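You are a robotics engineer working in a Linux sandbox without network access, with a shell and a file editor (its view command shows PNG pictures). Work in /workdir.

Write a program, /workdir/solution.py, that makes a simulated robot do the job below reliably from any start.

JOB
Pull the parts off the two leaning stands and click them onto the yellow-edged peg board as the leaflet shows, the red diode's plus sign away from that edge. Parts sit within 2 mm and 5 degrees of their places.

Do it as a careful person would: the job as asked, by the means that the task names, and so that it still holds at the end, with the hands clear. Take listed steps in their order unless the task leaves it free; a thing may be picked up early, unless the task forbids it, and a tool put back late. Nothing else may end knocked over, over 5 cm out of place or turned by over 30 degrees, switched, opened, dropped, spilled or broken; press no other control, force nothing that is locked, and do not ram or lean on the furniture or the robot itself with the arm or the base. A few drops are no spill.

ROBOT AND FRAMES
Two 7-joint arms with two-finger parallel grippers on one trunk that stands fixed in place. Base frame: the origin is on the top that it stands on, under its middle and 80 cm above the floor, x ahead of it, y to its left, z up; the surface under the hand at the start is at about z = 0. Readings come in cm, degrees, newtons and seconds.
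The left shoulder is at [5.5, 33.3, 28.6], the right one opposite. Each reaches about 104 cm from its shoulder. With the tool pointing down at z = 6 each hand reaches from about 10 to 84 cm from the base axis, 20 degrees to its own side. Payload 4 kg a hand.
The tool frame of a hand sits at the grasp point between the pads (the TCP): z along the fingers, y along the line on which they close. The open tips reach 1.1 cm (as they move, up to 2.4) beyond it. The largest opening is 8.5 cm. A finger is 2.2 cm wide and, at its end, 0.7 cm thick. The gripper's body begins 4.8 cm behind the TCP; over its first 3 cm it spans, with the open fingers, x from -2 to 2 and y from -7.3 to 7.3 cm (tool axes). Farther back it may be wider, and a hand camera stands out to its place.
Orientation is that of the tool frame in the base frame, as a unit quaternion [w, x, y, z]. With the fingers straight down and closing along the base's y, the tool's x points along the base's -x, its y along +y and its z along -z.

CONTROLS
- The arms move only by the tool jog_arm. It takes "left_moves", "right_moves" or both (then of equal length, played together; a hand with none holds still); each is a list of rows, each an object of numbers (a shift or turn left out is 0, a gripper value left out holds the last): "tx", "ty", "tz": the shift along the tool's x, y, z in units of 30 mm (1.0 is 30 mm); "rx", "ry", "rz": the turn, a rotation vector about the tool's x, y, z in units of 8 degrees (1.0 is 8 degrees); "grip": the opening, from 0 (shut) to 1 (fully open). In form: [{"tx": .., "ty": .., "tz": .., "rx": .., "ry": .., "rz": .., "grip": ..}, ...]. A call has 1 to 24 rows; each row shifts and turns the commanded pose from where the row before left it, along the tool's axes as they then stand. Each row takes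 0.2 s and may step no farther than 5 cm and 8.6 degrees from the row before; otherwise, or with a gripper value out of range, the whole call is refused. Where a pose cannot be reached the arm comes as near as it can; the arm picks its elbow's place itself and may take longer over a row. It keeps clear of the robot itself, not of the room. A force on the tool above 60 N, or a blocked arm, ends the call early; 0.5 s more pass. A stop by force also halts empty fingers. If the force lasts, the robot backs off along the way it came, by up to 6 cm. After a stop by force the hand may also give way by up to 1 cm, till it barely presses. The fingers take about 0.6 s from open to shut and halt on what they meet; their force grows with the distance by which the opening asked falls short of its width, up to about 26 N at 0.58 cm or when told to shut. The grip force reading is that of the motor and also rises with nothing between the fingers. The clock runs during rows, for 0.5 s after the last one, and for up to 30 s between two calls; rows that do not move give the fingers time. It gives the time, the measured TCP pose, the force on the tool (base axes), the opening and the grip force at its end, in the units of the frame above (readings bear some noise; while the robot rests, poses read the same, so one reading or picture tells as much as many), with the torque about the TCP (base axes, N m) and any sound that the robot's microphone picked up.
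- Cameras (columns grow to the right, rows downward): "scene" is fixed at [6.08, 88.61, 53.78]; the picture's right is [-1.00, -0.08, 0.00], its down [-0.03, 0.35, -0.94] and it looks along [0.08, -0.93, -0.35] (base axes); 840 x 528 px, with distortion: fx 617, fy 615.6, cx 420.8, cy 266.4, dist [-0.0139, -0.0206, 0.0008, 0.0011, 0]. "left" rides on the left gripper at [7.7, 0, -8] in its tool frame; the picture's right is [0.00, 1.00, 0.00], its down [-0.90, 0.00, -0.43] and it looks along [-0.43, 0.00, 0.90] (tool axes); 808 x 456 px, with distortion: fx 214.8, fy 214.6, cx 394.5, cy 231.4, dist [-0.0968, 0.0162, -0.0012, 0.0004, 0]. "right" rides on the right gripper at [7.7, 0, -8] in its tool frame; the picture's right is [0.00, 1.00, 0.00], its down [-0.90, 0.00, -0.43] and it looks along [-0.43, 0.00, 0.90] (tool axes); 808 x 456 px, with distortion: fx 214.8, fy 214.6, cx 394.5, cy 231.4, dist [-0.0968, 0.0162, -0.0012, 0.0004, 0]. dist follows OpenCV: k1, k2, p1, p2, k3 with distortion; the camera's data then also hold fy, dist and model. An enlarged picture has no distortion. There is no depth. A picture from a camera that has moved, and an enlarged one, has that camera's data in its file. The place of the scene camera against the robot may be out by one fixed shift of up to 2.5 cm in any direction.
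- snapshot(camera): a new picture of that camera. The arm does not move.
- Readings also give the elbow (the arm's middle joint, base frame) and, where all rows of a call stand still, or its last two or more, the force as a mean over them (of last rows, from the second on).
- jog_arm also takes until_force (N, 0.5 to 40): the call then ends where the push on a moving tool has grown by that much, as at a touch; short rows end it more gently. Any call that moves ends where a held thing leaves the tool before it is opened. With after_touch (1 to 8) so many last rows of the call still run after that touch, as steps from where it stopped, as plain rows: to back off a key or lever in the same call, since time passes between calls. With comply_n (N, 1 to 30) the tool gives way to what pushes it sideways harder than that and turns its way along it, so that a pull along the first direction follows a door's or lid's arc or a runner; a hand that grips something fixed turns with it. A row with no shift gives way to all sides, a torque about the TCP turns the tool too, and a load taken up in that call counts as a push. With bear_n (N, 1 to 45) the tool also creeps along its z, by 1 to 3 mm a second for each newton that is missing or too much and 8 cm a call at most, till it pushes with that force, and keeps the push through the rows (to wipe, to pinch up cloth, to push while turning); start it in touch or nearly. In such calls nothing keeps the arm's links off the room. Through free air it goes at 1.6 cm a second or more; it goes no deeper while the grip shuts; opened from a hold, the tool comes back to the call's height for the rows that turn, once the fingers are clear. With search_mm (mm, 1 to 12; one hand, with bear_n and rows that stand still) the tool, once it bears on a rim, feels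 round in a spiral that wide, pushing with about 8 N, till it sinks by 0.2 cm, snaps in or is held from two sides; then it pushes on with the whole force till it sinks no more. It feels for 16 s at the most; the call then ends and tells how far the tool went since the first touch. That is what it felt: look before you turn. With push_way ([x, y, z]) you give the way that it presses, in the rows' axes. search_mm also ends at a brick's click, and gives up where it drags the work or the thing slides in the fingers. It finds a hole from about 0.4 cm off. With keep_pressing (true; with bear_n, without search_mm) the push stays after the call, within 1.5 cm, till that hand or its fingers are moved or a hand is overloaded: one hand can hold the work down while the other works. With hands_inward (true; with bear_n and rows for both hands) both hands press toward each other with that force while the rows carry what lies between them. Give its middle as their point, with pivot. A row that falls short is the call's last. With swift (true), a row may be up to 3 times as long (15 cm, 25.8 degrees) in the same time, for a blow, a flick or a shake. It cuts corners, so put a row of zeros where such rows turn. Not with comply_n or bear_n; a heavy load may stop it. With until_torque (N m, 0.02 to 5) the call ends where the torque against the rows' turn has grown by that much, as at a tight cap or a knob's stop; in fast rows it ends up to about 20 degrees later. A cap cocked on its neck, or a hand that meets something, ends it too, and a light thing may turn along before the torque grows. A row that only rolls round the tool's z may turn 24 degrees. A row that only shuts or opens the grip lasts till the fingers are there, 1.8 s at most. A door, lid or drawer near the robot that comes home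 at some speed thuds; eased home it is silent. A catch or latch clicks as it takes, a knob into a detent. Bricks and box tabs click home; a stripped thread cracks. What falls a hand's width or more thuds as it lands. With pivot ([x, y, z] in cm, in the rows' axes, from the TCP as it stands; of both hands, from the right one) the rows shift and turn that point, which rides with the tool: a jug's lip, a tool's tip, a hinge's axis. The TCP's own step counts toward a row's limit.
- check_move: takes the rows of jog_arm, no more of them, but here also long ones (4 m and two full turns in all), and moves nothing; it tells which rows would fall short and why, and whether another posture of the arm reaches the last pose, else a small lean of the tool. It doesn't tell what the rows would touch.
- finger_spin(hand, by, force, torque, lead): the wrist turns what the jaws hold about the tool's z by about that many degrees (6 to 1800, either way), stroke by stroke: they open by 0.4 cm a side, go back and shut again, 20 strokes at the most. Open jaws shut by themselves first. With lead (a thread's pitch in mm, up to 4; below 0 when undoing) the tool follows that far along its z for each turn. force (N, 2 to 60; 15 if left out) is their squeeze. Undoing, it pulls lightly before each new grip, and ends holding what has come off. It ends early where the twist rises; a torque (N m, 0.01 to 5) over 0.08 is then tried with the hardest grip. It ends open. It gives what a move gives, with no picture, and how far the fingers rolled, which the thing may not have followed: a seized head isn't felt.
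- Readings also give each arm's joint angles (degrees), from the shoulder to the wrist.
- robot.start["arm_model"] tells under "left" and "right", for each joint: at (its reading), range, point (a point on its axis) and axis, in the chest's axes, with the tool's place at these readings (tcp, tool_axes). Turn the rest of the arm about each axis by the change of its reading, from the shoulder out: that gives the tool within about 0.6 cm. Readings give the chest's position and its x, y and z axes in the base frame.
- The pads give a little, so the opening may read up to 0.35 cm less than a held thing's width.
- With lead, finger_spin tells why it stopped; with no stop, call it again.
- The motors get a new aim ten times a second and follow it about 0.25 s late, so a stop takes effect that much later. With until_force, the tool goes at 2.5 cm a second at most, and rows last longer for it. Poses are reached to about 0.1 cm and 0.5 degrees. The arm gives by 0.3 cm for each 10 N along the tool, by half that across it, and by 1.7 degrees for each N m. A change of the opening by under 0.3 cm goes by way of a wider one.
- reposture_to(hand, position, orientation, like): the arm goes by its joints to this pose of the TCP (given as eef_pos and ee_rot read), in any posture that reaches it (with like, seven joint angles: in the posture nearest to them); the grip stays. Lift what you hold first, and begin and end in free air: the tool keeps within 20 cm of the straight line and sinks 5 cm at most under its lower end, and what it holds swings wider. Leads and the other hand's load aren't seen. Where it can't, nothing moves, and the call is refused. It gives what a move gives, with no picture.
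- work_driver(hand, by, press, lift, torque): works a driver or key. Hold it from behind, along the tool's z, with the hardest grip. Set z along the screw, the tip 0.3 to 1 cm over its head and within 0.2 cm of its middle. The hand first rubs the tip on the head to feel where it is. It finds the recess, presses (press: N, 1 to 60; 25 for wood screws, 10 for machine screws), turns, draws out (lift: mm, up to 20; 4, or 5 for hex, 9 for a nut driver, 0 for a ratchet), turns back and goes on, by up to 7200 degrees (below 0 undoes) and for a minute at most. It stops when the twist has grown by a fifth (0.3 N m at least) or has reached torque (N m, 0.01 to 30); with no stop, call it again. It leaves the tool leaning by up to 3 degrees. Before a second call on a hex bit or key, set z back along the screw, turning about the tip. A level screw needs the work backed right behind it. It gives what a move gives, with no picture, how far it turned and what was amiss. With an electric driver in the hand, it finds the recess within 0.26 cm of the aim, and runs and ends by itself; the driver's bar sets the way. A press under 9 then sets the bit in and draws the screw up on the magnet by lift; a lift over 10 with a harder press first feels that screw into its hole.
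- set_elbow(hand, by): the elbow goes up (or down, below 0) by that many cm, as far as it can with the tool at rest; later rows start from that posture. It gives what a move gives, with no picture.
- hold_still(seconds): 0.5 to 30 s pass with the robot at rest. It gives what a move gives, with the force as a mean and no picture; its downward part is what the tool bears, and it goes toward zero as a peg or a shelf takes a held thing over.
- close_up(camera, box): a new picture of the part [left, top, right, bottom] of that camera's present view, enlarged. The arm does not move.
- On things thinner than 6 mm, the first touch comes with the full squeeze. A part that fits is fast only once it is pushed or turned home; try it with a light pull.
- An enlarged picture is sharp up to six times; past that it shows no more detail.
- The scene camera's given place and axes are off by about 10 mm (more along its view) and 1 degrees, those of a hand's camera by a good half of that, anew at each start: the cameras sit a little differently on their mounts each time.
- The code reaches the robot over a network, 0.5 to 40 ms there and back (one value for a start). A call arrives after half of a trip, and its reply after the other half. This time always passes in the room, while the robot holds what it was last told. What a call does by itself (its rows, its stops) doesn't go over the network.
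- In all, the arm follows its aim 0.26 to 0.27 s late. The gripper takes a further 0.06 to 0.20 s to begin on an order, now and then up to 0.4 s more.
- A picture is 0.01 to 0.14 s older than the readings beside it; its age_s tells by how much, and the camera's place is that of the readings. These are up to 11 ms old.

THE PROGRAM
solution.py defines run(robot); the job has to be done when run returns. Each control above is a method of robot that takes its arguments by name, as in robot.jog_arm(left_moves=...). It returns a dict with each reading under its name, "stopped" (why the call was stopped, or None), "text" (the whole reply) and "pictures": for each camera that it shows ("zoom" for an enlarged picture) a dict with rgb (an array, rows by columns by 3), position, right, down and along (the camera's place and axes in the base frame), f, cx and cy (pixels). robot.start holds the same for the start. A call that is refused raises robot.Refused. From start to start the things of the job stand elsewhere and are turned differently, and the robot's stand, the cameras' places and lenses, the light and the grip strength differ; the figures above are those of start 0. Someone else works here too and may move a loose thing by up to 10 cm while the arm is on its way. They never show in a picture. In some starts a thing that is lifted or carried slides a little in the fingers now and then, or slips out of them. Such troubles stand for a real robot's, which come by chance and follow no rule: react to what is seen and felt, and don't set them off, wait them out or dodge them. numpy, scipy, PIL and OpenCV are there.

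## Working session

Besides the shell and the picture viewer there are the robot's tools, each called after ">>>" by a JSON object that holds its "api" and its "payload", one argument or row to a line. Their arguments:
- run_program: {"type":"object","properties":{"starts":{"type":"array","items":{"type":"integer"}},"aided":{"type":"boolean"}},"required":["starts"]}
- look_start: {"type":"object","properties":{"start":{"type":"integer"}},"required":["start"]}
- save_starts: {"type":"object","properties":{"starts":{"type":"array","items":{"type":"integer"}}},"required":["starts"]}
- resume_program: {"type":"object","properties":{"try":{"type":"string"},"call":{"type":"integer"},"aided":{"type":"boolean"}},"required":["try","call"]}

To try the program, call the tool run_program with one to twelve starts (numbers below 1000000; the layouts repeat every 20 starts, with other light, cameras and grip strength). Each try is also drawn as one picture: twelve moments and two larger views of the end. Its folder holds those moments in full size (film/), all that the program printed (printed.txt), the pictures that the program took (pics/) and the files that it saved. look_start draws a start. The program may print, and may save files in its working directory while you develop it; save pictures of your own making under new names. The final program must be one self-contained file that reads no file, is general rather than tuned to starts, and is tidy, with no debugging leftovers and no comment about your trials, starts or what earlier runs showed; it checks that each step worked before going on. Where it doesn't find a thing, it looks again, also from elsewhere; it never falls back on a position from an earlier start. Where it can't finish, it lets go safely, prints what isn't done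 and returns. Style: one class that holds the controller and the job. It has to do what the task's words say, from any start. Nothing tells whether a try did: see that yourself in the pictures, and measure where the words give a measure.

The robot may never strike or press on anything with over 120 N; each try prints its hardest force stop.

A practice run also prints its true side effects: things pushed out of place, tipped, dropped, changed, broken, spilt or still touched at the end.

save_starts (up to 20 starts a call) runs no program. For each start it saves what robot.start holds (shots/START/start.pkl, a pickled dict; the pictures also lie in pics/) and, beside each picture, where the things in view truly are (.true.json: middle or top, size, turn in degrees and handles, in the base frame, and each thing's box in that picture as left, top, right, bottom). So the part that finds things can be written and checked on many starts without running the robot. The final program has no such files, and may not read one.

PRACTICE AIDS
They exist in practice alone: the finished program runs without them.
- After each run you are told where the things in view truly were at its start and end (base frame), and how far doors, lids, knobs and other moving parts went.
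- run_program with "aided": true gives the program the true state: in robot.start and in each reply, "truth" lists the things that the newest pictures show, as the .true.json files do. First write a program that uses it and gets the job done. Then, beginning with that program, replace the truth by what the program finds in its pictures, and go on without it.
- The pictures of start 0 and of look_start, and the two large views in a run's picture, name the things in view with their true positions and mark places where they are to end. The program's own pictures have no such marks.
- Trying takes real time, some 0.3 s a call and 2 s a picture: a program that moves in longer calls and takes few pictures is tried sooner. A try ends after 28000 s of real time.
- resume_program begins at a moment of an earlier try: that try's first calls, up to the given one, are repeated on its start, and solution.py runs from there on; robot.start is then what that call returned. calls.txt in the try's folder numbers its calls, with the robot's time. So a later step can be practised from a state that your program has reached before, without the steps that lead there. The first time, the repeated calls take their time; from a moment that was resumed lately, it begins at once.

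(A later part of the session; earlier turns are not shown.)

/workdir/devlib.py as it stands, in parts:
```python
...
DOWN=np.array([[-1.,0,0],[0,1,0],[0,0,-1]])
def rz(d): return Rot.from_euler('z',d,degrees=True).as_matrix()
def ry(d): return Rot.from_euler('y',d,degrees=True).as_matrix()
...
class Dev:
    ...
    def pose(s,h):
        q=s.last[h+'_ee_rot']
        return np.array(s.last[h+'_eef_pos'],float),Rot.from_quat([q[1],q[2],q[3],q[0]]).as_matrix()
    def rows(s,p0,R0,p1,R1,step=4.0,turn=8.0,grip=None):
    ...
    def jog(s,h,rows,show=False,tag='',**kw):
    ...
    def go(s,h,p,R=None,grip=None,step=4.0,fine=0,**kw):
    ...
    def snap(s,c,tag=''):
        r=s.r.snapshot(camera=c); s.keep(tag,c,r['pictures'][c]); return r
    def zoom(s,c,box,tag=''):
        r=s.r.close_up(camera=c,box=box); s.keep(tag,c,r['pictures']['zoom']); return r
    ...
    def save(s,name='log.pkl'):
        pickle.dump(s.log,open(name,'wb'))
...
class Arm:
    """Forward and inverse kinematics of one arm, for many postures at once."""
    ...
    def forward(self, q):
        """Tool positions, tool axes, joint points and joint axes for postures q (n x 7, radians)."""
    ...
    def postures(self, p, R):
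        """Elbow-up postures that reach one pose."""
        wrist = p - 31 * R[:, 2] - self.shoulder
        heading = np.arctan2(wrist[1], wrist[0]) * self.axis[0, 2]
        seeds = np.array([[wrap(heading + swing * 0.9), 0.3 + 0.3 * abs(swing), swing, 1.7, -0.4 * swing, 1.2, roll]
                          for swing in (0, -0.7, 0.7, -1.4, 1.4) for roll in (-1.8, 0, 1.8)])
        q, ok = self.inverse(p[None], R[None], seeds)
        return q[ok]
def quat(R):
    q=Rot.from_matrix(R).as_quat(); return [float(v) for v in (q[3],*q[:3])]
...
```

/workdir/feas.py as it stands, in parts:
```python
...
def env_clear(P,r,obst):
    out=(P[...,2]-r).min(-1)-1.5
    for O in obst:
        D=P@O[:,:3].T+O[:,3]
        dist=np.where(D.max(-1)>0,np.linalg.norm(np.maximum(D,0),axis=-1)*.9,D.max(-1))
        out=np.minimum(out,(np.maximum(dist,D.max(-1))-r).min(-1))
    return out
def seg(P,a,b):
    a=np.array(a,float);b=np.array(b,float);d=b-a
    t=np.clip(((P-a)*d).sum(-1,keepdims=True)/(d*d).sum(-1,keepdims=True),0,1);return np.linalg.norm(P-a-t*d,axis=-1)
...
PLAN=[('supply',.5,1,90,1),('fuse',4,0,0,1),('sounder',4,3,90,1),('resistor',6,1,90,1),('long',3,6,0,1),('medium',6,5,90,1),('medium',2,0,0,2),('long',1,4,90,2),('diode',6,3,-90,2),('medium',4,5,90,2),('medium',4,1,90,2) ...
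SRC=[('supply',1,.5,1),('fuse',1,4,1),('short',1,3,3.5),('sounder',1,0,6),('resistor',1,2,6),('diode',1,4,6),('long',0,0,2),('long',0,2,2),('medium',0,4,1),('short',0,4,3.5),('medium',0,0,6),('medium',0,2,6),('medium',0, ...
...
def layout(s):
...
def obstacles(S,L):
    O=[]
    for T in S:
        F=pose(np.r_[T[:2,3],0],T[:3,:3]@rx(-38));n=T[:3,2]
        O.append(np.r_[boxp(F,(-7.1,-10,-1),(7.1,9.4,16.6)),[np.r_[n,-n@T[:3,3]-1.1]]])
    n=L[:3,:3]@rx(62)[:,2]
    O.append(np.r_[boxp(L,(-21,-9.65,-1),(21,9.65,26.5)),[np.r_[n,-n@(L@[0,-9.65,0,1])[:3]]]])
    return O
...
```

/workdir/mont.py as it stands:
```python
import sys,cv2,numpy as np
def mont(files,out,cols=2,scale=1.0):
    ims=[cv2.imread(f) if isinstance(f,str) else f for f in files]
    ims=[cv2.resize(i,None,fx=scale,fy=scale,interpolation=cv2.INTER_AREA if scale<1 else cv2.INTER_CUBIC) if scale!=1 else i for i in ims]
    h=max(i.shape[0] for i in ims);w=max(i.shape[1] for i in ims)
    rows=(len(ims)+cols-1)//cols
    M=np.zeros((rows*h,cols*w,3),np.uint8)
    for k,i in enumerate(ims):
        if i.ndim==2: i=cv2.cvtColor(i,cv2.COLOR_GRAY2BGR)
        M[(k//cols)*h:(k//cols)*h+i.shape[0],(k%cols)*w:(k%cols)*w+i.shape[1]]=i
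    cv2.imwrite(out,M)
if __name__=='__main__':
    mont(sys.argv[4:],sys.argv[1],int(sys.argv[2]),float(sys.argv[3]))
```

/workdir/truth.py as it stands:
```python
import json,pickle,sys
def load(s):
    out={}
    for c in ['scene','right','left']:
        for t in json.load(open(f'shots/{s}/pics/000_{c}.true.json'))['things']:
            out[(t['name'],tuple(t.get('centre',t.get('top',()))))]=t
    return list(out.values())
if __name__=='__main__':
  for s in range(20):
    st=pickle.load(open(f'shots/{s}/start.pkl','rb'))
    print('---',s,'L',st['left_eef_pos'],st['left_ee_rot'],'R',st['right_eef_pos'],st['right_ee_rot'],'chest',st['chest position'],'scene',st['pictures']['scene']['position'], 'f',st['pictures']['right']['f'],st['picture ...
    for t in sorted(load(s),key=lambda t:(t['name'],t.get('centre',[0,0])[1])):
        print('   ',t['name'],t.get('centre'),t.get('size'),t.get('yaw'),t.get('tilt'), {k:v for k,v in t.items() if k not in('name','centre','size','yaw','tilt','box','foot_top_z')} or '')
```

```bash
cd /workdir; python -c "
import pickle,cv2,numpy as np
from mont import mont
L=pickle.load(open('runs/011_start13/log.pkl','rb'))
print([(l['tag'],l['pic']['rgb'].shape) for l in L])
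L5=pickle.load(open('runs/005_start12/log.pkl','rb'))
print([(l['tag'],l['pic']['rgb'].shape) for l in L5])
M=[l for l in L if l['tag']=='module']
ims=[L[0],M[0],[l for l in L5 if l['tag']=='stand'][0],[l for l in L5 if l['tag']=='at'][0],[l for l in L5 if l['tag']=='inhand'][0],[l for l in L5 if l['tag']=='over'][0]]
mont([i['pic']['rgb'][...,::-1] for i in ims],'v/a.png',2)
"; ls runs/*/pics | head -100
```

```text
[('board', (455, 808, 3)), ('board', (455, 808, 3)), ('board', (455, 808, 3)), ('board', (455, 808, 3)), ('module', (455, 808, 3)), ('module', (455, 808, 3)), ('module', (455, 808, 3)), ('module', (455, 808, 3)), ('module', (455, 808, 3)), ('module', (455, 808, 3)), ('stand', (456, 808, 3)), ('stand', (455, 808, 3))]
[('board', (455, 808, 3)), ('board', (455, 808, 3)), ('board', (455, 808, 3)), ('board', (455, 808, 3)), ('board', (455, 808, 3)), ('board', (455, 808, 3)), ('stand', (455, 808, 3)), ('pre', (455, 808, 3)), ('at', (455, 808, 3)), ('gripped', (455, 808, 3)), ('inhand', (455, 808, 3)), ('over', (455, 808, 3))]
runs/002_start12/pics:
000_left.json
000_left.png
000_right.json
000_right.png
000_scene.json
000_scene.png
001_zoom.json
001_zoom.png
005_right.json
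005_right.png
006_zoom.json
006_zoom.png
009_right.json
009_right.png
010_zoom.json
010_zoom.png
014_right.json
014_right.png
015_zoom.json
015_zoom.png
018_right.json
018_right.png
019_zoom.json
019_zoom.png
022_left.json
022_left.png
023_zoom.json
023_zoom.png

runs/003_start12/pics:
000_left.json
000_left.png
000_right.json
000_right.png
000_scene.json
000_scene.png
005_right.json
005_right.png
006_zoom.json
006_zoom.png
008_right.json
008_right.png
009_zoom.json
009_zoom.png
011_right.json
011_right.png
012_zoom.json
012_zoom.png
015_right.json
015_right.png
016_zoom.json
016_zoom.png
018_right.json
018_right.png
019_zoom.json
019_zoom.png
021_right.json
021_right.png
022_zoom.json
022_zoom.png

runs/004_start12/pics:
000_left.json
000_left.png
000_right.json
000_right.png
000_scene.json
000_scene.png
065_right.json
065_right.png
066_zoom.json
066_zoom.png

runs/005_start12/pics:
000_left.json
000_left.png
000_right.json
000_right.png
000_scene.json
000_scene.png
004_zoom.json
004_zoom.png
008_zoom.json
008_zoom.png
012_zoom.json
012_zoom.png
016_zoom.json
016_zoom.png
019_zoom.json
019_zoom.png
023_zoom.json
023_zoom.png
026_zoom.json
026_zoom.png
030_zoom.json
030_zoom.png
035_zoom.json
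035_zoom.png
039_zoom.json
```

View /workdir/v/a.png

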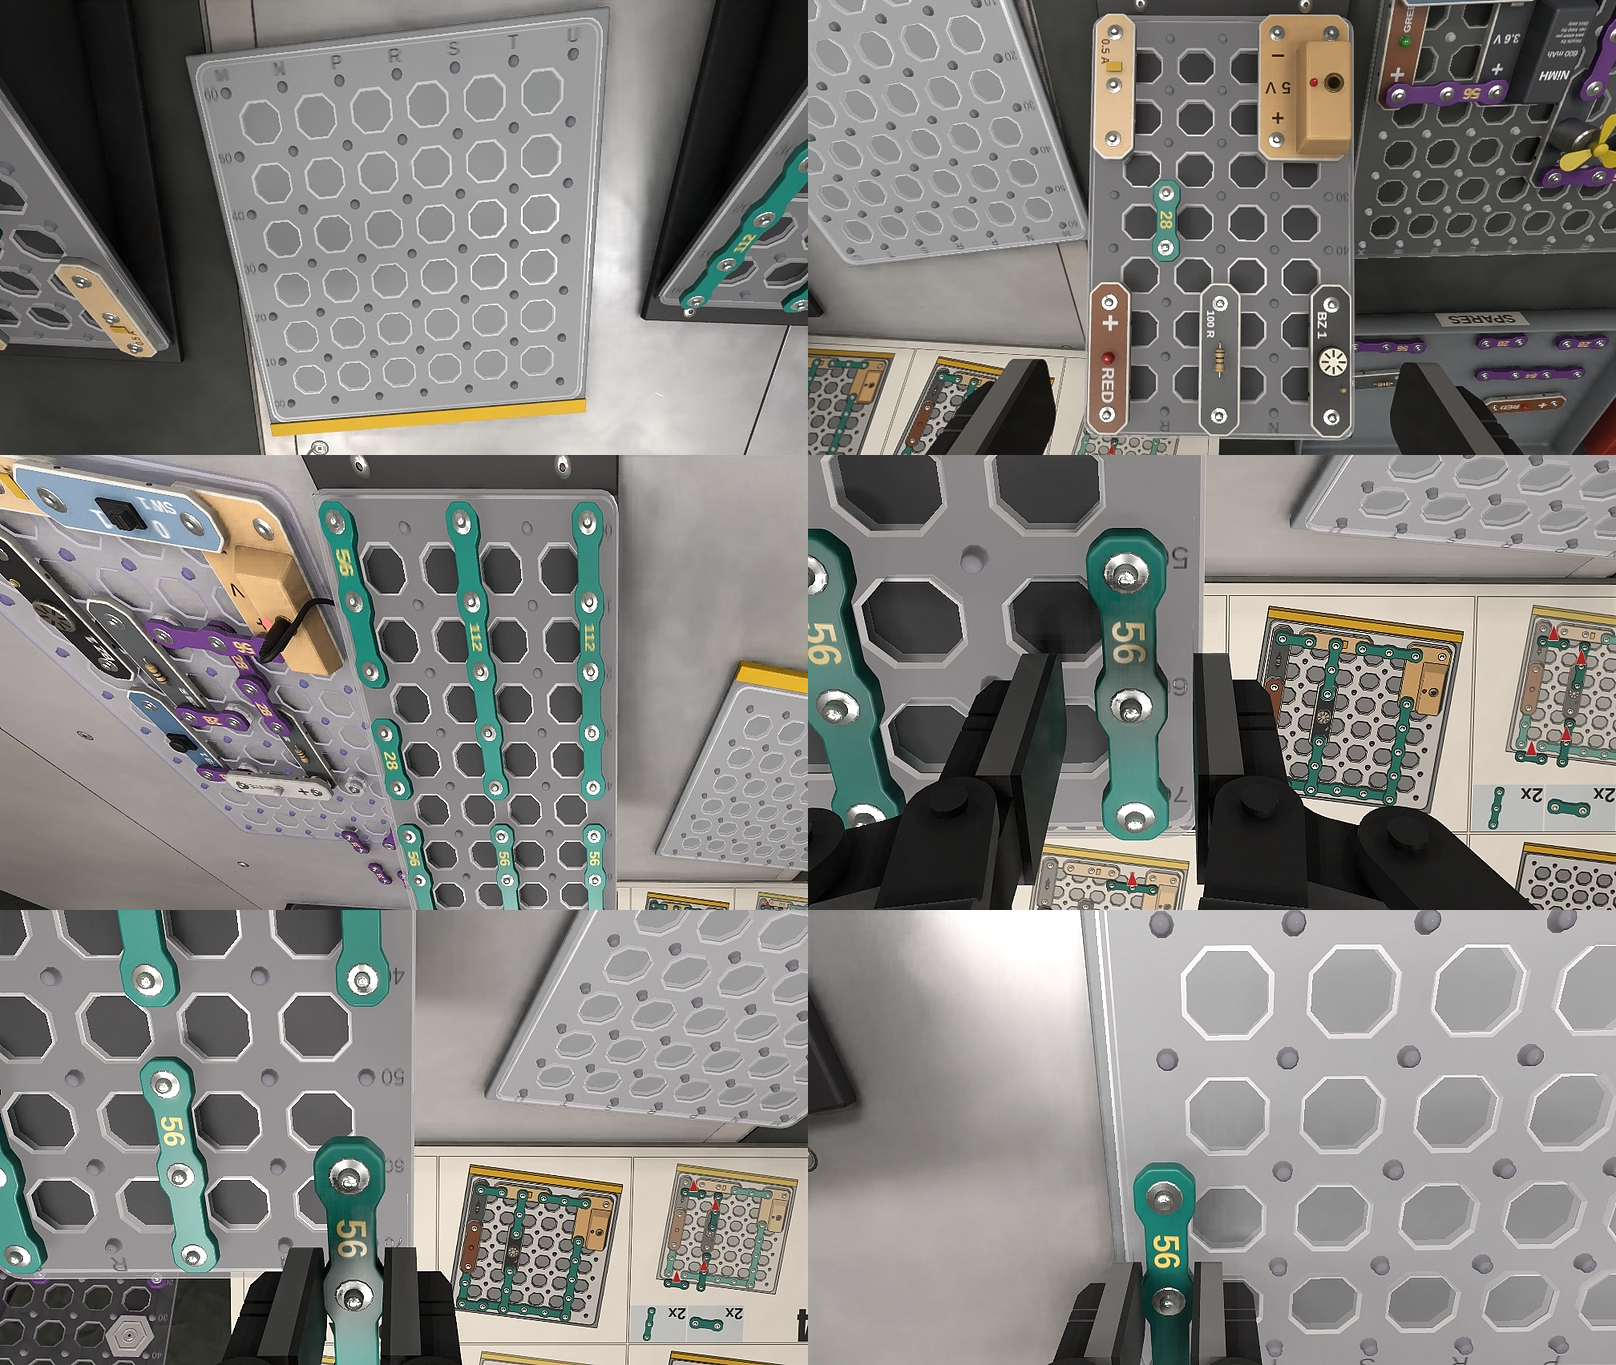

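```bash
cd /workdir; cat devlib.py | tail -20; cat devlib.py > solution.py; cat >> solution.py <<'E'
def long_rows(d,h,ways):
    p0,R0=d.cmd[h];rows=[]
    for p,R in ways:
        t=R0.T@(np.array(p,float)-p0)/3;r=Rot.from_matrix(R0.T@R).as_rotvec(degrees=True)/8
        rows.append(dict(zip(('tx','ty','tz','rx','ry','rz'),map(float,np.r_[t,r]))));p0,R0=np.array(p,float),R
    return rows
def run(robot):
    d=Dev(robot)
    arms={h:Arm(robot.start,h) for h in('left','right')}
    def post(h,p,R,k=0):
        Q=arms[h].postures(np.array(p,float),R);q=Q[np.argmin(np.abs(Q[:,2])+.3*np.abs(Q[:,6]))]
        d.last=robot.reposture_to(hand=h,position=[float(x) for x in p],orientation=quat(R),like=np.degrees(q).tolist());d.cmd[h]=d.pose(h)
        print(h,d.last[h+'_joint angles'])
    d.go('left',[42,34,42],grip=.35)
    d.go('right',[37,-4,42],grip=.35)
    post('left',[15,75,42],rz(250)@DOWN)
    post('right',[35,0,42],rz(180)@DOWN)
    d.snap('scene')
    def chk(tag,h,ways):
        t=robot.check_move(**{h+'_moves':long_rows(d,h,ways)})['text'];print(tag,t[:420].replace('\n',' | '))
    for yaw in (180,90,270):
        R=rz(yaw)@DOWN
        chk('base%d'%yaw,'right',[([26,28,6],R)]+[([x,31,6],R) for x in np.arange(24,9,-1.)])
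    R=rz(180)@DOWN
    for y in (0,5,10,15,20):
        chk('mast%d'%y,'right',[([x,y,6],R) for x in np.arange(22,2,-1.)])
    R=ry(-38)@rz(180)@DOWN
    for y in (0,10,20,31):
        chk('tilt%d'%y,'right',[([x,y,6],R) for x in np.arange(34,12,-1.)])
    d.go('right',[30,8,30],rz(0)@ry(0)@rz(180)@DOWN)
    d.go('right',[30,8,30],ry(60)@rz(180)@DOWN)
    d.snap('right')
E
```

```text
    def postures(self, p, R):
        """Elbow-up postures that reach one pose."""
        wrist = p - 31 * R[:, 2] - self.shoulder
        heading = np.arctan2(wrist[1], wrist[0]) * self.axis[0, 2]
        seeds = np.array([[wrap(heading + swing * 0.9), 0.3 + 0.3 * abs(swing), swing, 1.7, -0.4 * swing, 1.2, roll]
                          for swing in (0, -0.7, 0.7, -1.4, 1.4) for roll in (-1.8, 0, 1.8)])
        q, ok = self.inverse(p[None], R[None], seeds)
        return q[ok]
def quat(R):
    q=Rot.from_matrix(R).as_quat(); return [float(v) for v in (q[3],*q[:3])]
def rep(d,h,p,R):
    a=Arm(d.r.start,h);p=np.array(p,float);Q=a.postures(p,R)
    if not len(Q): print('no IK',p);return False
    cost=(((Q-(a.low+a.high)/2)/(a.high-a.low)*2)**6).sum(1)-a.forward(Q)[2][:,3,2]/60
    for k in np.argsort(cost)[:3]:
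        try:
            d.last=d.r.reposture_to(hand=h,position=[float(v) for v in p],orientation=quat(R),like=[float(v) for v in np.degrees(Q[k])]);d.cmd[h]=(p,R);print(h,d.last[h+'_joint angles'],np.degrees(Q[k]));d.jog(h,[{}]);return True
        except d.r.Refused as e: print('refused',p,e)
    return False
```

>>> {"api": "run_program", "payload": {
  "starts": [0]
}}

```text
start 0: the program ran to its end; ended at 24 s after 20 calls; force stops 0; side effects: none; picture: runs/013_start0/film.png
truly, at the start (base frame, cm): yellow-edged peg board middle [33.6, 6.7, 0.8], turned -91.0 degrees; supply block middle [17.5, 31.2, 5.4], turned -93.0 degrees; fuse card middle [17.4, 21.4, 4.8], turned -3.0 degrees; sounder card middle [29.0, 32.0, 13.5], turned -3.0 degrees; resistor card middle [28.7, 26.4, 13.5], turned -3.0 degrees; long link middle [23.9, -7.6, 6.5], turned -2.0 degrees; medium link middle [32.7, -8.0, 13.4], turned -2.0 degrees; diode card middle [28.4, 20.8, 13.5], turned -3.0 degrees; long link middle [23.7, -13.2, 6.5], turned -2.0 degrees; medium link middle [32.5, -13.6, 13.4], turned -2.0 degrees; medium link middle [21.2, -18.7, 4.8], turned -2.0 degrees; medium link middle [32.3, -19.2, 13.4], turned -2.0 degrees; short link middle [23.1, 23.9, 9.1], turned -3.0 degrees; short link middle [26.8, -19.0, 9.1], turned -2.0 degrees; link stand middle [27.4, -13.4, 7.8], turned -92.0 degrees; leaflet middle [60.3, 5.8, 13.3], turned -90.0 degrees
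truly, at the end (base frame, cm): yellow-edged peg board middle [33.6, 6.7, 0.8], turned -91.0 degrees; supply block middle [17.5, 31.2, 5.4], turned -93.0 degrees; fuse card middle [17.4, 21.4, 4.8], turned -3.0 degrees; sounder card middle [29.0, 32.0, 13.5], turned -3.0 degrees; resistor card middle [28.7, 26.4, 13.5], turned -3.0 degrees; long link middle [23.9, -7.6, 6.5], turned -2.0 degrees; medium link middle [32.7, -8.0, 13.4], turned -2.0 degrees; diode card middle [28.4, 20.8, 13.5], turned -3.0 degrees; long link middle [23.7, -13.2, 6.5], turned -2.0 degrees; medium link middle [32.5, -13.6, 13.4], turned -2.0 degrees; medium link middle [21.2, -18.7, 4.8], turned -2.0 degrees; medium link middle [32.3, -19.2, 13.4], turned -2.0 degrees; short link middle [23.1, 23.9, 9.1], turned -3.0 degrees; short link middle [26.8, -19.0, 9.1], turned -2.0 degrees; module stand middle [23.6, 26.7, 7.8], turned -93.0 degrees; link stand middle [27.4, -13.4, 7.8], turned -92.0 degrees
go left [42. 34. 42.] err [-0.12  0.03 -0.12] [ 0.11 -0.11 -0.  ] F [0.0, -0.4, -0.8] t 1.2 
go right [37. -4. 42.] err [-0.26 -0.09 -0.1 ] [0. 0. 0.] F [-0.3, -0.5, -0.7] t 2.4 
left [-78.0, 16.4, 0.0, 66.3, 0.1, 97.5, 8.0]
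right [54.9, 17.7, 9.9, 64.6, -3.1, 98.1, -45.6]
base180 right hand would fall short: row 10, 11, 12, 13, 14, 15, 16 (row 10: the arm would meet the other arm; short by 1.0 cm and 0.0 degrees; no clear posture reaches the last pose from here)
base90 right hand would fall short: row 9, 10, 11, 12, 13, 14, 15, 16 (row 9: the arm would meet the robot's body; short by 1.1 cm and 0.0 degrees; no clear posture reaches the last pose from here)
base270 right hand would fall short: row 9, 10, 11, 12, 13, 14, 15, 16 (row 9: the arm would meet the robot's body; short by 1.2 cm and 0.0 degrees; no clear posture reaches the last pose from here)
mast0 right hand would fall short: row 18, 19, 20 (row 18: the arm would meet the robot's body; short by 1.3 cm and 0.0 degrees; no clear posture reaches the last pose from here)
mast5 right hand would fall short: row 18, 19, 20 (row 18: the arm would meet the robot's body; short by 0.6 cm and 0.0 degrees; no clear posture reaches the last pose from here)
mast10 every row is in reach
mast15 every row is in reach
mast20 every row is in reach
tilt0 right hand would fall short: row 15, 16, 17, 18, 19, 20, 21, 22 (row 15: the arm would meet the robot's body; short by 0.6 cm and 0.0 degrees; no clear posture reaches the last pose from here; it does with the tool turned by [12.0, 0.0, 9.0] degrees about the base axes)
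tilt10 every row is in reach
tilt20 every row is in reach
tilt31 right hand would fall short: row 1, 2, 3, 4, 5, 6, 7, 8, 9, 10, 11, 12, 13, 14, 15, 16, 17, 18, 19, 20, 21, 22 (row 1: the arm would meet the other arm; short by 3.6 cm and 3.0 degrees; no clear posture reaches the last pose from here)
go right [30.  8. 30.] err [0.05 0.26 0.02] [0.   0.23 0.23] F [-0.3, 0.0, 0.4] t 21.8 
go right [30.  8. 30.] err [-0.01  0.01 -0.11] [0.37 0.41 0.18] F [-0.5, 0.4, -0.4] t 24.1
```

```bash
cd /workdir; ls runs/013_start0/pics; python mont.py v/a.png 2 1 runs/013_start0/pics/0[0-9][1-9]_*.png runs/013_start0/pics/0[1-9]0_*.png 2>/dev/null || python mont.py v/a.png 2 1 $(ls runs/013_start0/pics/*.png | grep -v 000_)
```

```text
000_left.json
000_left.png
000_right.json
000_right.png
000_scene.json
000_scene.png
007_scene.json
007_scene.png
022_right.json
022_right.png
```

View /workdir/v/a.png

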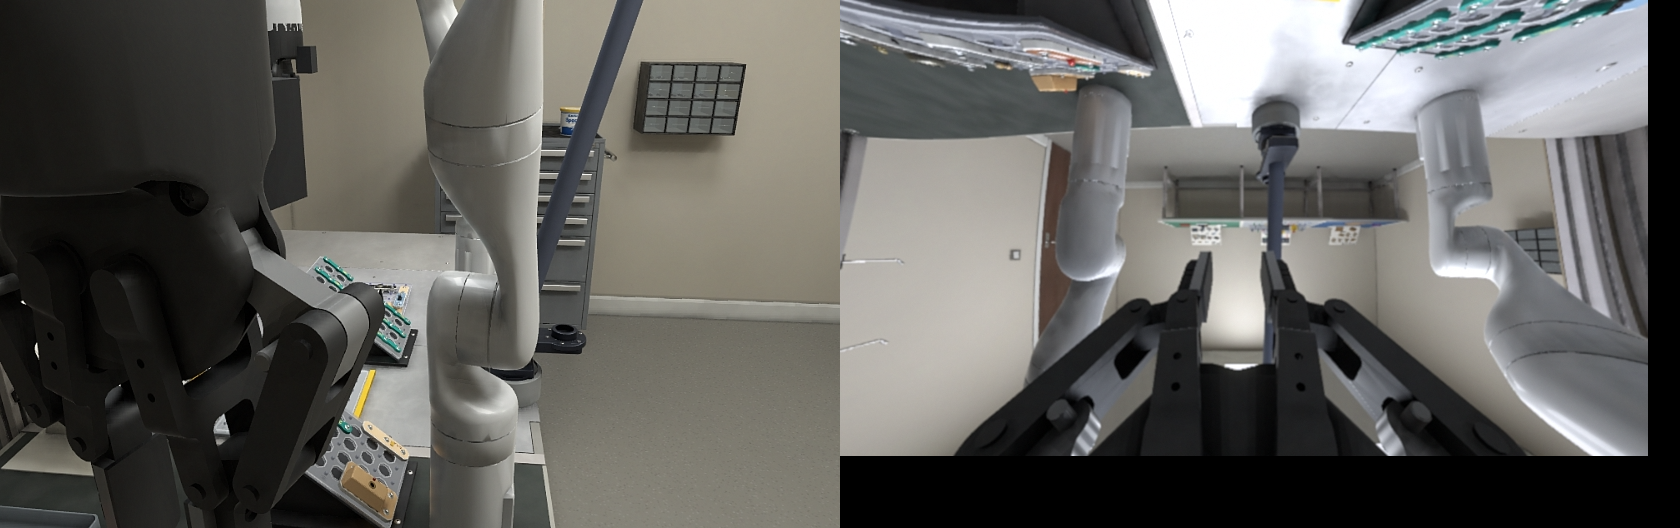

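```bash
cd /workdir; cat > feas2.py <<'E'
from devlib import *
import truth,sys
from feas import pose,boxp,env_clear,seg,layout,obstacles,PLAN,SRC
def hand_balls(w):
    k=5.4+0.12*w
    b=[(sx*x,sy*y,z,r) for x,y,z,r in((.5,w/2+.7,-1,.8),(.6,w/2+2.3,-2.4,.9),(.9,(k+w/2+2.3)/2,-4.6,1),(1.1,k,-6.7,.95),(1,k-1.3,-8.2,1.1)) for sx in(-1,1) for sy in(-1,1)]
    b+=[(0,0,z,4.) for z in(-12,-15,-18,-21,-24,-27)]+[(0,0,-31,4.6),(-3.3,0,-9.5,2.3),(5,0,-11.5,1.3)]
    b+=[(x,s*y,z,2.3) for x,y,z in((7.9,1.2,-9.4),(6,2.8,-15)) for s in(-1,1)]
    return np.array(b)
BODY=[((6,33,0),(6,33,29),4.8),((6,-33,0),(6,-33,29),4.8),((0,0,0),(0,0,4),4.),((-1,0,8),(-14,0,80),1.5)]
def selfc(T,w):
    B=hand_balls(w);P=B[:,:3]@T[:3,:3].T+T[:3,3]
    return min((seg(P,a,b)-B[:,3]-r).min() for a,b,r in BODY)
def reach(arm,T,w,O):
    B=hand_balls(w);P=B[:,:3]@T[:3,:3].T+T[:3,3]
    Q=arm.postures(T[:3,3],T[:3,:3])
    if not len(Q): return -8
    pts=arm.forward(Q)[2]
    c2=(seg(P[None],pts[:,None,1],pts[:,None,3])-B[:,3]-4.7).min(1)
    F=pts[:,3,None]+np.linspace(0,1,7)[:,None]*(pts[:,5]-pts[:,3])[:,None]
    c3=np.min([(seg(F,a,b)-4.3-r).min(1) for a,b,r in BODY],0)
    c4=env_clear(F,4.5,O)
    return np.minimum(np.minimum(c2,c3),c4).max()
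LEN=dict(supply=7.7,fuse=7.6,sounder=7.6,resistor=7.6,diode=7.6,medium=7,short=4.2,long=12.6)
def grasps(kind):
    out={}
    for yaw in(0,180,90,270):
        if yaw%180 and kind=='long': continue
        for th in(0,-12,12,24,36,46):
            s=np.radians(th);R=rz(yaw)@ry(th)@DOWN
            tip=np.array([-np.sign(th)*min(1.1,abs(th)/20)*np.cos(s)*.8,0,-.5+1.1*abs(np.sin(s))])
            w=LEN[kind]+.8 if yaw%180 else {'supply':4.7,'long':1.4,'medium':1.4,'short':1.4}.get(kind,2.05)+.8
            ext=np.interp(w,[0,2.1,3.4,4.65,6,8.5],[2.4,2.43,2.32,2.14,1.89,1.11])+(.25 if w>7 else 0)
            out[yaw,th]=(pose(rz(yaw)@tip-ext*R[:,2],R),w)
    return out
if __name__=='__main__':
  for s in map(int,sys.argv[1:]):
    st=pickle.load(open(f'shots/{s}/start.pkl','rb'));arms={h:Arm(st,h) for h in('left','right')}
    B,S,L=layout(s);O=obstacles(S,L)
    def ok(h,T,w,n):
        Bl=hand_balls(w)
        e=env_clear(Bl[:,:3]@T[:3,:3].T+T[:3,3],Bl[:,3],O)
        if e<.3: return 'E'
        if min(selfc(T,w),selfc(pose(n)@T,w))<.4: return 'S'
        r=reach(arms[h],T,w,O)
        if r>.4: r=reach(arms[h],pose(n+[0,0,3])@T,w,O)
        return '.' if r>.4 else 's' if r!=-8 else 'R'
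    picks={}
    for i,(k,si,c,r) in enumerate(SRC):
        P=S[si]@pose([(c-2)*2.8,(r-3.5)*2.8,.76],rz(90))
        picks[i]={(h,)+key:ok(h,P@G,w,P[:3,2]*.8) for h in arms for key,(G,w) in grasps(k).items()}
    print('==',s,B[:3,3],[T[:2,3] for T in S])
    for i,p in picks.items():
        good=[(k[0][0],)+k[1:] for k,v in p.items() if v=='.']
        if len(good)<5: print('   pick',SRC[i],good)
    for k,c,r,a,lv in PLAN:
        G=grasps(k);src=[i for i in picks if SRC[i][0]==k]
        def solve(shift):
            res=[]
            for aa in ((a,a+180) if k in('long','medium','short') else (a,)):
                P=pose(shift)@B@pose([(c-3)*2.8,(r-3)*2.8,.11+.65*lv],rz(aa))
                for key in picks[src[0]]:
                    ii=[i for i in src if picks[i][key]=='.']
                    if ii and ok(key[0],P@G[key[1:]][0],G[key[1:]][1],P[:3,2])=='.': res+=[(abs(key[2])+(20 if key[1]%180 else 0),key[0][0],key[1],key[2],i) for i in ii]
            return {i:min([x[:4] for x in res if x[4]==i],default=None) for i in src}
        best=solve([0,0,0])
        if any(v is None or v[0]>24 for v in best.values()): print('   ',k,c,r,{i:v and v[1:] for i,v in best.items()})
        if all(v is None for v in best.values()):
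            print('        shifted:',[(sh,min([v for v in solve(list(sh)+[0]).values() if v],default=None)) for sh in((0,2),(0,-2),(4,0),(-4,0),(3,2),(3,-2))])
E
(python feas2.py 0 1 2 3 4 5 6 7 8 9 > f0.txt &) ; time python feas2.py 10 11 12 13 14 15 16 17 18 19 > f1.txt; sleep 20; cat f0.txt f1.txt
```

```text
Still running in the background as job /tmp/bash_jobs.1000/9d897aeaa531 (pid 2058).
```

```bash
cd /workdir; cat f0.txt f1.txt | sed "s/None/-/g; s/[()',]//g" | cut -c1-200
```

```text
== 0 [33.95  6.69  1.08] [array[ 27.45 -13.33] array[23.66 26.66]]
   pick supply 1 0.5 1 []
    supply 0.5 1 {0: -}
        shifted: [0 2 - 0 -2 - 4 0 - -4 0 - 3 2 - 3 -2 -]
    resistor 6 1 {4: -}
        shifted: [0 2 20 r 270 0 0 -2 - 4 0 - -4 0 20 r 90 0 3 2 20 r 270 0 3 -2 -]
    diode 6 3 {5: r 90 -12}
== 1 [36.65 36.51  1.08] [array[22.62 14.46] array[24.65 56.91]]
    fuse 4 0 {1: l 90 12}
    long 1 4 {6: l 180 36 7: l 0 -12}
    diode 6 3 {5: l 90 12}
    short 5.5 0 {2: l 0 36 9: r 0 0}
== 2 [29.55  6.5   1.08] [array[ 28.45 -13.73] array[37.06 27.55]]
    medium 6 5 {8: l 270 -12 10: l 90 -12 11: l 90 -12 12: l 90 -12}
    diode 6 3 {5: l 90 -12}
== 3 [31.45 32.26  1.08] [array[33.43  9.79] array[33.35 53.98]]
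    fuse 4 0 {1: l 0 36}
    diode 6 3 {5: l 90 12}
== 4 [22.85 25.57  1.08] [array[19.44  4.93] array[23.36 46.85]]
   pick fuse 1 4 1 [l 90 46]
   pick short 1 3 3.5 [l 0 46 l 90 36 l 90 46]
    supply 0.5 1 {0: l 180 36}
    fuse 4 0 {1: -}
        shifted: [0 2 - 0 -2 - 4 0 - -4 0 - 3 2 - 3 -2 -]
    sounder 4 3 {3: l 90 36}
    resistor 6 1 {4: l 90 36}
    medium 6 5 {8: - 10: r 0 -12 11: r 180 -12 12: r 180 -12}
    diode 6 3 {5: r 270 24}
    short 5.5 6 {2: l 0 46 9: l 0 46}
    short 5.5 0 {2: l 0 46 9: l 180 -12}
== 5 [37.05  6.24  1.08] [array[ 22.55 -15.5 ] array[28.16 27.24]]
   pick supply 1 0.5 1 [l 270 46 r 0 46 r 270 46]
    supply 0.5 1 {0: r 0 46}
== 6 [30.75  5.92  1.08] [array[ 32.84 -14.7 ] array[35.79 26.62]]
    medium 6 5 {8: l 270 -12 10: l 90 -12 11: l 90 -12 12: l 90 -12}
== 7 [27.85  7.05  1.08] [array[ 28.14 -14.7 ] array[33.25 29.18]]
    fuse 4 0 {1: -}
        shifted: [0 2 12 r 0 12 0 -2 - 4 0 - -4 0 32 r 270 12 3 2 12 r 0 12 3 -2 -]
    short 5.5 0 {2: r 90 -12 9: l 270 -12}
== 8 [38.95  6.19  1.08] [array[ 32.94 -13.56] array[33.49 26.38]]
    supply 0.5 1 {0: r 90 -12}
    diode 6 3 {5: l 90 -12}
== 9 [33.05  6.02  1.08] [array[ 27.94 -14.63] array[22.95 26.18]]
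   pick supply 1 0.5 1 []
    supply 0.5 1 {0: -}
        shifted: [0 2 - 0 -2 - 4 0 - -4 0 - 3 2 - 3 -2 -]
    resistor 6 1 {4: -}
        shifted: [0 2 0 r 180 0 0 -2 - 4 0 - -4 0 20 r 90 0 3 2 12 r 0 12 3 -2 -]
    diode 6 3 {5: r 90 -12}
== 10 [30.55  6.79  1.08] [array[ 32.9  -14.11] array[33.85 26.39]]
    supply 0.5 1 {0: r 270 24}
    medium 6 5 {8: l 270 -12 10: l 90 -12 11: l 90 -12 12: l 90 -12}
== 11 [29.35 29.09  1.08] [array[25.14  9.06] array[30.1 53. ]]
    fuse 4 0 {1: l 90 24}
    resistor 6 1 {4: -}
        shifted: [0 2 - 0 -2 - 4 0 - -4 0 - 3 2 - 3 -2 -]
    diode 6 3 {5: -}
        shifted: [0 2 - 0 -2 - 4 0 - -4 0 44 r 270 24 3 2 - 3 -2 -]
== 12 [36.15  9.39  1.08] [array[ 28.01 -15.38] array[22.75 29.21]]
   pick supply 1 0.5 1 []
    supply 0.5 1 {0: -}
        shifted: [0 2 - 0 -2 - 4 0 - -4 0 - 3 2 - 3 -2 -]
    short 5.5 6 {2: r 90 -12 9: l 0 0}
    short 5.5 0 {2: r 90 -12 9: l 0 0}
== 13 [31.55  8.04  1.08] [array[ 37.55 -12.93] array[35.06 28.86]]
== 14 [31.25 30.8   1.08] [array[30.03 11.01] array[27.55 52.  ]]
   pick fuse 1 4 1 [l 0 46 l 90 24 l 90 36 l 90 46]
    supply 0.5 1 {0: -}
        shifted: [0 2 - 0 -2 24 l 0 24 4 0 - -4 0 - 3 2 - 3 -2 24 l 0 24]
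    fuse 4 0 {1: l 90 24}
    resistor 6 1 {4: -}
        shifted: [0 2 - 0 -2 - 4 0 66 l 90 46 -4 0 12 l 0 12 3 2 66 l 90 46 3 -2 -]
    medium 6 5 {8: l 90 -12 10: l 90 -12 11: l 90 -12 12: l 90 -12}
    diode 6 3 {5: r 270 24}
    short 5.5 6 {2: l 0 36 9: l 0 0}
    short 5.5 0 {2: - 9: r 0 0}
== 15 [22.85 31.3   1.08] [array[30.61 10.02] array[25.67 50.94]]
   pick fuse 1 4 1 [l 180 36 l 90 24 l 90 36 l 90 46]
    supply 0.5 1 {0: -}
        shifted: [0 2 - 0 -2 36 l 0 36 4 0 - -4 0 36 l 0 36 3 2 - 3 -2 24 l 0 24]
    fuse 4 0 {1: l 90 36}
    medium 2 0 {8: l 0 46 10: l 0 46 11: l 0 46 12: l 0 46}
    diode 6 3 {5: l 90 24}
    short 5.5 6 {2: l 0 36 9: l 0 0}
    short 5.5 0 {2: l 0 36 9: r 0 0}
== 16 [35.05  7.39  1.08] [array[ 37.75 -13.8 ] array[27.96 28.75]]
   pick supply 1 0.5 1 [r 0 46]
    supply 0.5 1 {0: -}
        shifted: [0 2 - 0 -2 46 r 0 46 4 0 - -4 0 - 3 2 - 3 -2 46 r 0 46]
    medium 6 5 {8: l 270 -12 10: l 90 -12 11: l 90 -12 12: l 90 -12}
== 17 [30.85  4.99  1.08] [array[ 36.54 -15.6 ] array[26.88 26.27]]
   pick supply 1 0.5 1 [l 270 46 r 0 46 r 270 46]
    supply 0.5 1 {0: r 0 46}
    medium 6 5 {8: l 270 -12 10: l 90 -12 11: l 90 -12 12: l 90 -12}
== 18 [32.45  5.38  1.08] [array[ 31.54 -14.77] array[30.19 26.92]]
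   pick supply 1 0.5 1 [r 0 36 r 0 46 r 270 46]
    supply 0.5 1 {0: r 270 46}
    medium 6 5 {8: l 90 36 10: l 90 36 11: l 90 36 12: l 90 36}
    diode 6 3 {5: r 90 -12}
== 19 [32.85  6.3   1.08] [array[ 21.95 -13.37] array[32.55 26.1 ]]
    supply 0.5 1 {0: r 270 24}
    resistor 6 1 {4: r 270 -12}
```

```bash
cd /workdir; sed -n '/^def run/,$p' runs/007_start12/solution.py; tail -50 runs/007_start12/printed.txt | cut -c1-230; sed -n '/^def run/,$p' runs/005_start12/solution.py
```

```text
def run(robot):
    d=Dev(robot)
    h='right'
    Rb=rz(-2);T=np.array([41.5,0.79,0])
    R=Rb@DOWN
    for off in (0.5,0.4,0.3,0.24,0.18,0.12,0.06):
        d.go(h,T+[0,off,4.5],R,fine=4)
        d.jog(h,[{'tz':0.033}]*14,until_force=12,tag='push %.2f'%off)
        s='snap' in d.last['text']
        d.jog(h,[{}]*3,tag='still')
        if s or 'snap' in d.last['text']: break
    d.zoom(h,[320,140,470,330],'in')
go right [41.5   1.29  4.5 ] err [-0.04 -0.01 -0.05] [-0.12 -0.11  0.06] F [0.1, -0.4, -0.9] t 59.5 
push 0.50 p [41.59  1.43  4.22] Ft [-0.01 -0.1  -0.9 ] Tt [-0.   -0.02  0.04] op 1.39 29.8 t 62.1 ['stopped in row 10 (right hand): the force on the tool changed by as much as was asked; the commanded pose now ']
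still p [41.61  1.32  4.22] Ft [-0.22 -0.59 -0.  ] Tt [-0.01 -0.03  0.01] op 1.39 29.5 t 63.2 []
go right [41.5   1.19  4.5 ] err [-0.02  0.03  0.06] [-0.12 -0.11  0.06] F [0.5, 0.0, -0.4] t 66.2 
push 0.40 p [41.61  1.3   4.22] Ft [-0.14 -0.99 -1.6 ] Tt [ 0.04 -0.02 -0.  ] op 1.39 29.7 t 69.0 ['stopped in row 11 (right hand): the force on the tool changed by as much as was asked; the commanded pose now ']
still p [41.51  1.31  4.22] Ft [-0.12 -0.6  -0.1 ] Tt [ 0.02 -0.    0.01] op 1.39 29.8 t 70.1 []
go right [41.5   1.09  4.5 ] err [-0.03  0.02  0.09] [ 0.34 -0.12  0.06] F [0.7, -0.6, -0.5] t 70.9 
push 0.30 p [41.51  1.16  4.23] Ft [ 0.61  0.27 -1.8 ] Tt [-0.01 -0.01  0.01] op 1.39 29.7 t 73.2 ['stopped in row 9 (right hand): the force on the tool changed by as much as was asked; the commanded pose now l']
still p [41.52  1.16  4.23] Ft [ 0.46 -1.02 -0.69] Tt [-0.04 -0.05  0.02] op 1.39 29.8 t 74.3 []
go right [41.5   1.03  4.5 ] err [ 0.02 -0.03  0.08] [-0.11  0.12  0.06] F [0.0, 0.8, -0.8] t 75.1 
push 0.24 p [41.53  0.84  3.91] Ft [-3.39  0.32 -0.29] Tt [ 0.01 -0.08 -0.04] op 1.39 29.5 t 78.3 ['heard: snap', 'stopped in row 13 (right hand): the force on the tool changed by as much as was asked; the commanded pose now ']
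still p [41.5   0.83  3.91] Ft [-2.89  0.31  0.91] Tt [-0.02 -0.11  0.03] op 1.39 29.8 t 79.4 []
def run(robot):
    d=Dev(robot)
    h='right'
    d.go('left',[40,50,38],DOWN)
    B=np.array([35.8,9.0,1.0])
    for yaw,tilt in ((0,0),(90,0),(-90,0),(0,25),(45,-15),(-45,10)):
        R=rz(yaw)@ry(tilt)@DOWN
        p=B+R@np.array([-3,0,-19])
        d.go(h,p+[0,0,8],R);d.go(h,p,R)
        d.zoomat(h,cube(B,11),'board')
    d.go(h,[33,5,30],DOWN)
    S=rz(8.3)@ry(-38); R=S@DOWN; n=S[:,2]
    c=np.array([32.3,-9.15,13.4])
    d.go(h,c+n*14,R,grip=.3)
    d.zoomat(h,cube([28,-15.4,9],10),'stand')
    d.go(h,c+n*4,R,fine=3)
    d.zoomat(h,cube(c,4.5),'pre')
    d.go(h,c+n*2.1,R,fine=3,step=1)
    d.zoomat(h,cube(c,4.5),'at')
    d.jog(h,[{'grip':0}],tag='grip')
    d.jog(h,[{}]*3,tag='still')
    d.zoomat(h,cube(c,4.5),'gripped')
    for i in range(10): d.jog(h,[{'tz':-0.05},{},{}],tag='pull')
    d.go(h,c+n*8,R)
    d.zoom(h,[320,140,470,290],'inhand')
    d.go(h,[30,0,26],rz(-2)@DOWN)
    Rb=rz(-2);T=np.array([35.8,9.4,0])+Rb@np.array([0.35+2*2.8,-3*2.8,0])
    R=Rb@DOWN
    d.go(h,T+[0,0,20],R)
    d.go(h,T+[0,0,5],R,fine=3)
    d.zoom(h,[320,120,470,290],'over')
    d.save()
```

```bash
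cd /workdir; cat devlib.py > solution.py; cat >> solution.py <<'E'
def run(robot):
    d=Dev(robot)
    h='right'
    Rb=rz(-2);T=np.array([41.5,0.81,0])
    R=Rb@DOWN
    box=[320,140,470,330]
    for z in (4.4,4.15,4.0):
        d.go(h,T+[0,0,4.6],R,fine=4)
        d.go(h,T+[0,0,z],R,step=.1)
        d.P(h,'low')
        d.jog(h,[{'grip':.27},{},{}],tag='open')
        d.go(h,T+[0,0,3.95],R,fine=2)
        d.zoom(h,box,'rest')
        d.jog(h,[{'grip':0},{},{}],tag='shut')
        for k in range(3): d.jog(h,[{'tz':-0.1},{},{},{}],tag='lift')
    d.go(h,T+[0,0,4.6],R,fine=4)
    d.go(h,T+[0,0,4.3],R,step=.1)
    d.jog(h,[{'grip':.27},{},{}],tag='open')
    d.go(h,T+[0,0,6],R)
    d.jog(h,[{'grip':0},{},{}],tag='shut')
    d.go(h,T+[1.4,0,4.6],R,fine=2)
    for k in range(12):
        d.jog(h,[{'tz':0.02},{},{},{}],tag='press')
        if 'snap' in d.last['text'] or d.last[h+'_force'][2]>12: break
    d.go(h,T+[0,0,8],R)
    d.zoom(h,box,'end')
    d.save()
E
```

```text
(no output)
```

>>> {"api": "resume_program", "payload": {
  "try": "005_start12",
  "call": 49
}}

```text
start 12: the program ran to its end; ended at 126 s after 66 calls; force stops 0; side effects: none; picture: runs/014_start12/film.png
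truly, at the start (base frame, cm): yellow-edged peg board middle [35.8, 9.4, 0.8], turned -92.0 degrees; supply block middle [16.3, 33.3, 5.4], turned -89.0 degrees; fuse card middle [16.9, 23.5, 4.8], turned 1.0 degrees; sounder card middle [27.7, 34.9, 13.5], turned 1.0 degrees; resistor card middle [27.8, 29.3, 13.5], turned 1.0 degrees; long link middle [23.5, -10.4, 6.5], turned 8.0 degrees; medium link middle [32.3, -9.1, 13.4], turned 8.0 degrees; diode card middle [27.9, 23.7, 13.5], turned 1.0 degrees; long link middle [24.3, -15.9, 6.5], turned 8.0 degrees; medium link middle [33.1, -14.7, 13.4], turned 8.0 degrees; medium link middle [22.9, -21.8, 4.8], turned 8.0 degrees; medium link middle [33.8, -20.2, 13.4], turned 8.0 degrees; short link middle [22.4, 26.4, 9.1], turned 1.0 degrees; short link middle [28.4, -21.0, 9.1], turned 8.0 degrees; leaflet middle [61.1, 5.3, 13.3], turned -83.0 degrees; link stand middle [28.0, -15.4, 7.8], turned -82.0 degrees
truly, at the end (base frame, cm): yellow-edged peg board middle [35.8, 9.4, 0.8], turned -92.0 degrees; supply block middle [16.3, 33.3, 5.4], turned -89.0 degrees; fuse card middle [16.9, 23.5, 4.8], turned 1.0 degrees; sounder card middle [27.7, 34.9, 13.5], turned 1.0 degrees; resistor card middle [27.8, 29.3, 13.5], turned 1.0 degrees; long link middle [23.5, -10.4, 6.5], turned 8.0 degrees; medium link middle [41.5, 0.8, 1.7], turned -4.0 degrees; diode card middle [27.9, 23.7, 13.5], turned 1.0 degrees; long link middle [24.3, -15.9, 6.5], turned 8.0 degrees; medium link middle [33.0, -14.6, 13.4], turned 8.0 degrees; medium link middle [22.9, -21.8, 4.8], turned 8.0 degrees; medium link middle [33.8, -20.2, 13.4], turned 8.0 degrees; short link middle [22.4, 26.4, 9.1], turned 1.0 degrees; short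 link middle [28.4, -21.0, 9.1], turned 8.0 degrees; leaflet middle [61.1, 5.3, 13.3], turned -83.0 degrees; link stand middle [28.0, -15.4, 7.8], turned -82.0 degrees
9  0.92  4.06] Ft [-0.23 -0.89  0.4 ] Tt [ 0.04 -0.    0.02] op 1.38 29.5 t 90.4 []
open p [41.39  0.92  4.06] Ft [0.11 0.2  0.5 ] Tt [-0.   -0.02  0.02] op 2.32 0.1 t 92.0 []
go right [41.5   0.81  3.95] err [-0.12 -0.02 -0.01] [0.   0.   0.06] F [0.1, 0.4, 0.1] t 94.2 
shut p [41.56  0.83  3.94] Ft [-0.26  1.21 -0.3 ] Tt [ 0.03 -0.02 -0.04] op 1.41 29.8 t 95.8 []
lift p [41.54  0.85  4.3 ] Ft [ 0.4  -0.11 -0.1 ] Tt [ 0.01 -0.05 -0.02] op 1.41 29.5 t 97.2 []
lift p [41.61  0.87  4.51] Ft [-0.6   0.12  0.  ] Tt [ 0.    0.   -0.02] op 1.41 30.3 t 98.5 []
lift p [41.57  0.88  4.91] Ft [ 0.59 -0.32  0.3 ] Tt [-0.02  0.   -0.02] op 1.41 29.7 t 99.9 []
go right [41.5   0.81  4.6 ] err [-0.   -0.03  0.08] [0.   0.   0.06] F [1.3, 0.9, -0.5] t 102.1 
go right [41.5   0.81  4.3 ] err [0.01 0.06 0.01] [0.   0.   0.06] F [-0.2, -0.9, 0.6] t 103.5 
open p [41.48  0.95  4.27] Ft [-0.2   0.01  0.6 ] Tt [-0.02 -0.03 -0.04] op 2.33 0.1 t 104.8 []
go right [41.5   0.81  6.  ] err [ 0.04  0.16 -0.05] [-0.   -0.11  0.06] F [-0.8, 1.2, -0.3] t 105.7 
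shut p [41.47  0.97  6.04] Ft [-0.31 -0.29 -1.2 ] Tt [-0.01 -0.01  0.  ] op 0.0 22.4 t 107.3 []
go right [42.9   0.81  4.6 ] err [-0.02  0.03  0.02] [0.   0.   0.06] F [0.2, 0.9, -0.2] t 108.8 
press p [42.96  0.83  4.5 ] Ft [-0.61 -0.18  0.7 ] Tt [-0.02  0.02  0.  ] op 0.0 22.2 t 110.1 []
press p [42.97  0.83  4.5 ] Ft [-0.29  0.41  0.3 ] Tt [0.01 0.01 0.01] op 0.0 21.8 t 111.5 []
press p [42.97  0.83  4.51] Ft [-0.6   0.02  0.9 ] Tt [ 0.01 -0.02 -0.01] op 0.0 21.8 t 112.8 []
press p [42.92  0.7   4.39] Ft [-0.03 -0.8   0.1 ] Tt [-0.05  0.    0.04] op 0.0 22.1 t 114.2 []
press p [42.96  0.73  4.31] Ft [-0.02 -0.6  -0.1 ] Tt [ 0.03  0.01 -0.01] op 0.0 20.1 t 115.5 []
press p [42.95  0.73  4.31] Ft [ 0.09 -0.4  -0.3 ] Tt [-0.   -0.02 -0.03] op 0.0 19.8 t 116.9 []
press p [42.95  0.73  4.3 ] Ft [ 0.29 -0.21 -2.4 ] Tt [ 0.01  0.04 -0.04] op 0.0 19.8 t 118.2 []
press p [42.94  0.73  4.31] Ft [ 0.18 -0.31 -5.1 ] Tt [ 0.01 -0.    0.01] op 0.0 19.7 t 119.6 []
press p [42.94  0.73  4.3 ] Ft [-0.57 -1.48 -6.7 ] Tt [-0.01  0.03 -0.02] op 0.0 20.2 t 120.9 []
press p [42.94  0.74  4.3 ] Ft [-0.71 -2.79 -6.69] Tt [ 0.06  0.05 -0.03] op 0.0 20.1 t 122.2 []
press p [42.96  0.73  4.3 ] Ft [ 0.54 -1.72 -8.5 ] Tt [0.07 0.09 0.  ] op 0.0 20.4 t 123.6 []
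press p [42.97  0.73  4.3 ] Ft [ 1.29 -3.28 -7.89] Tt [ 0.06  0.14 -0.1 ] op 0.0 20.0 t 125.0 []
go right [41.5   0.81  8.  ] err [0.1  0.06 0.14] [-0.   -0.23  0.06] F [-0.8, -0.5, -0.4] t 125.9
```

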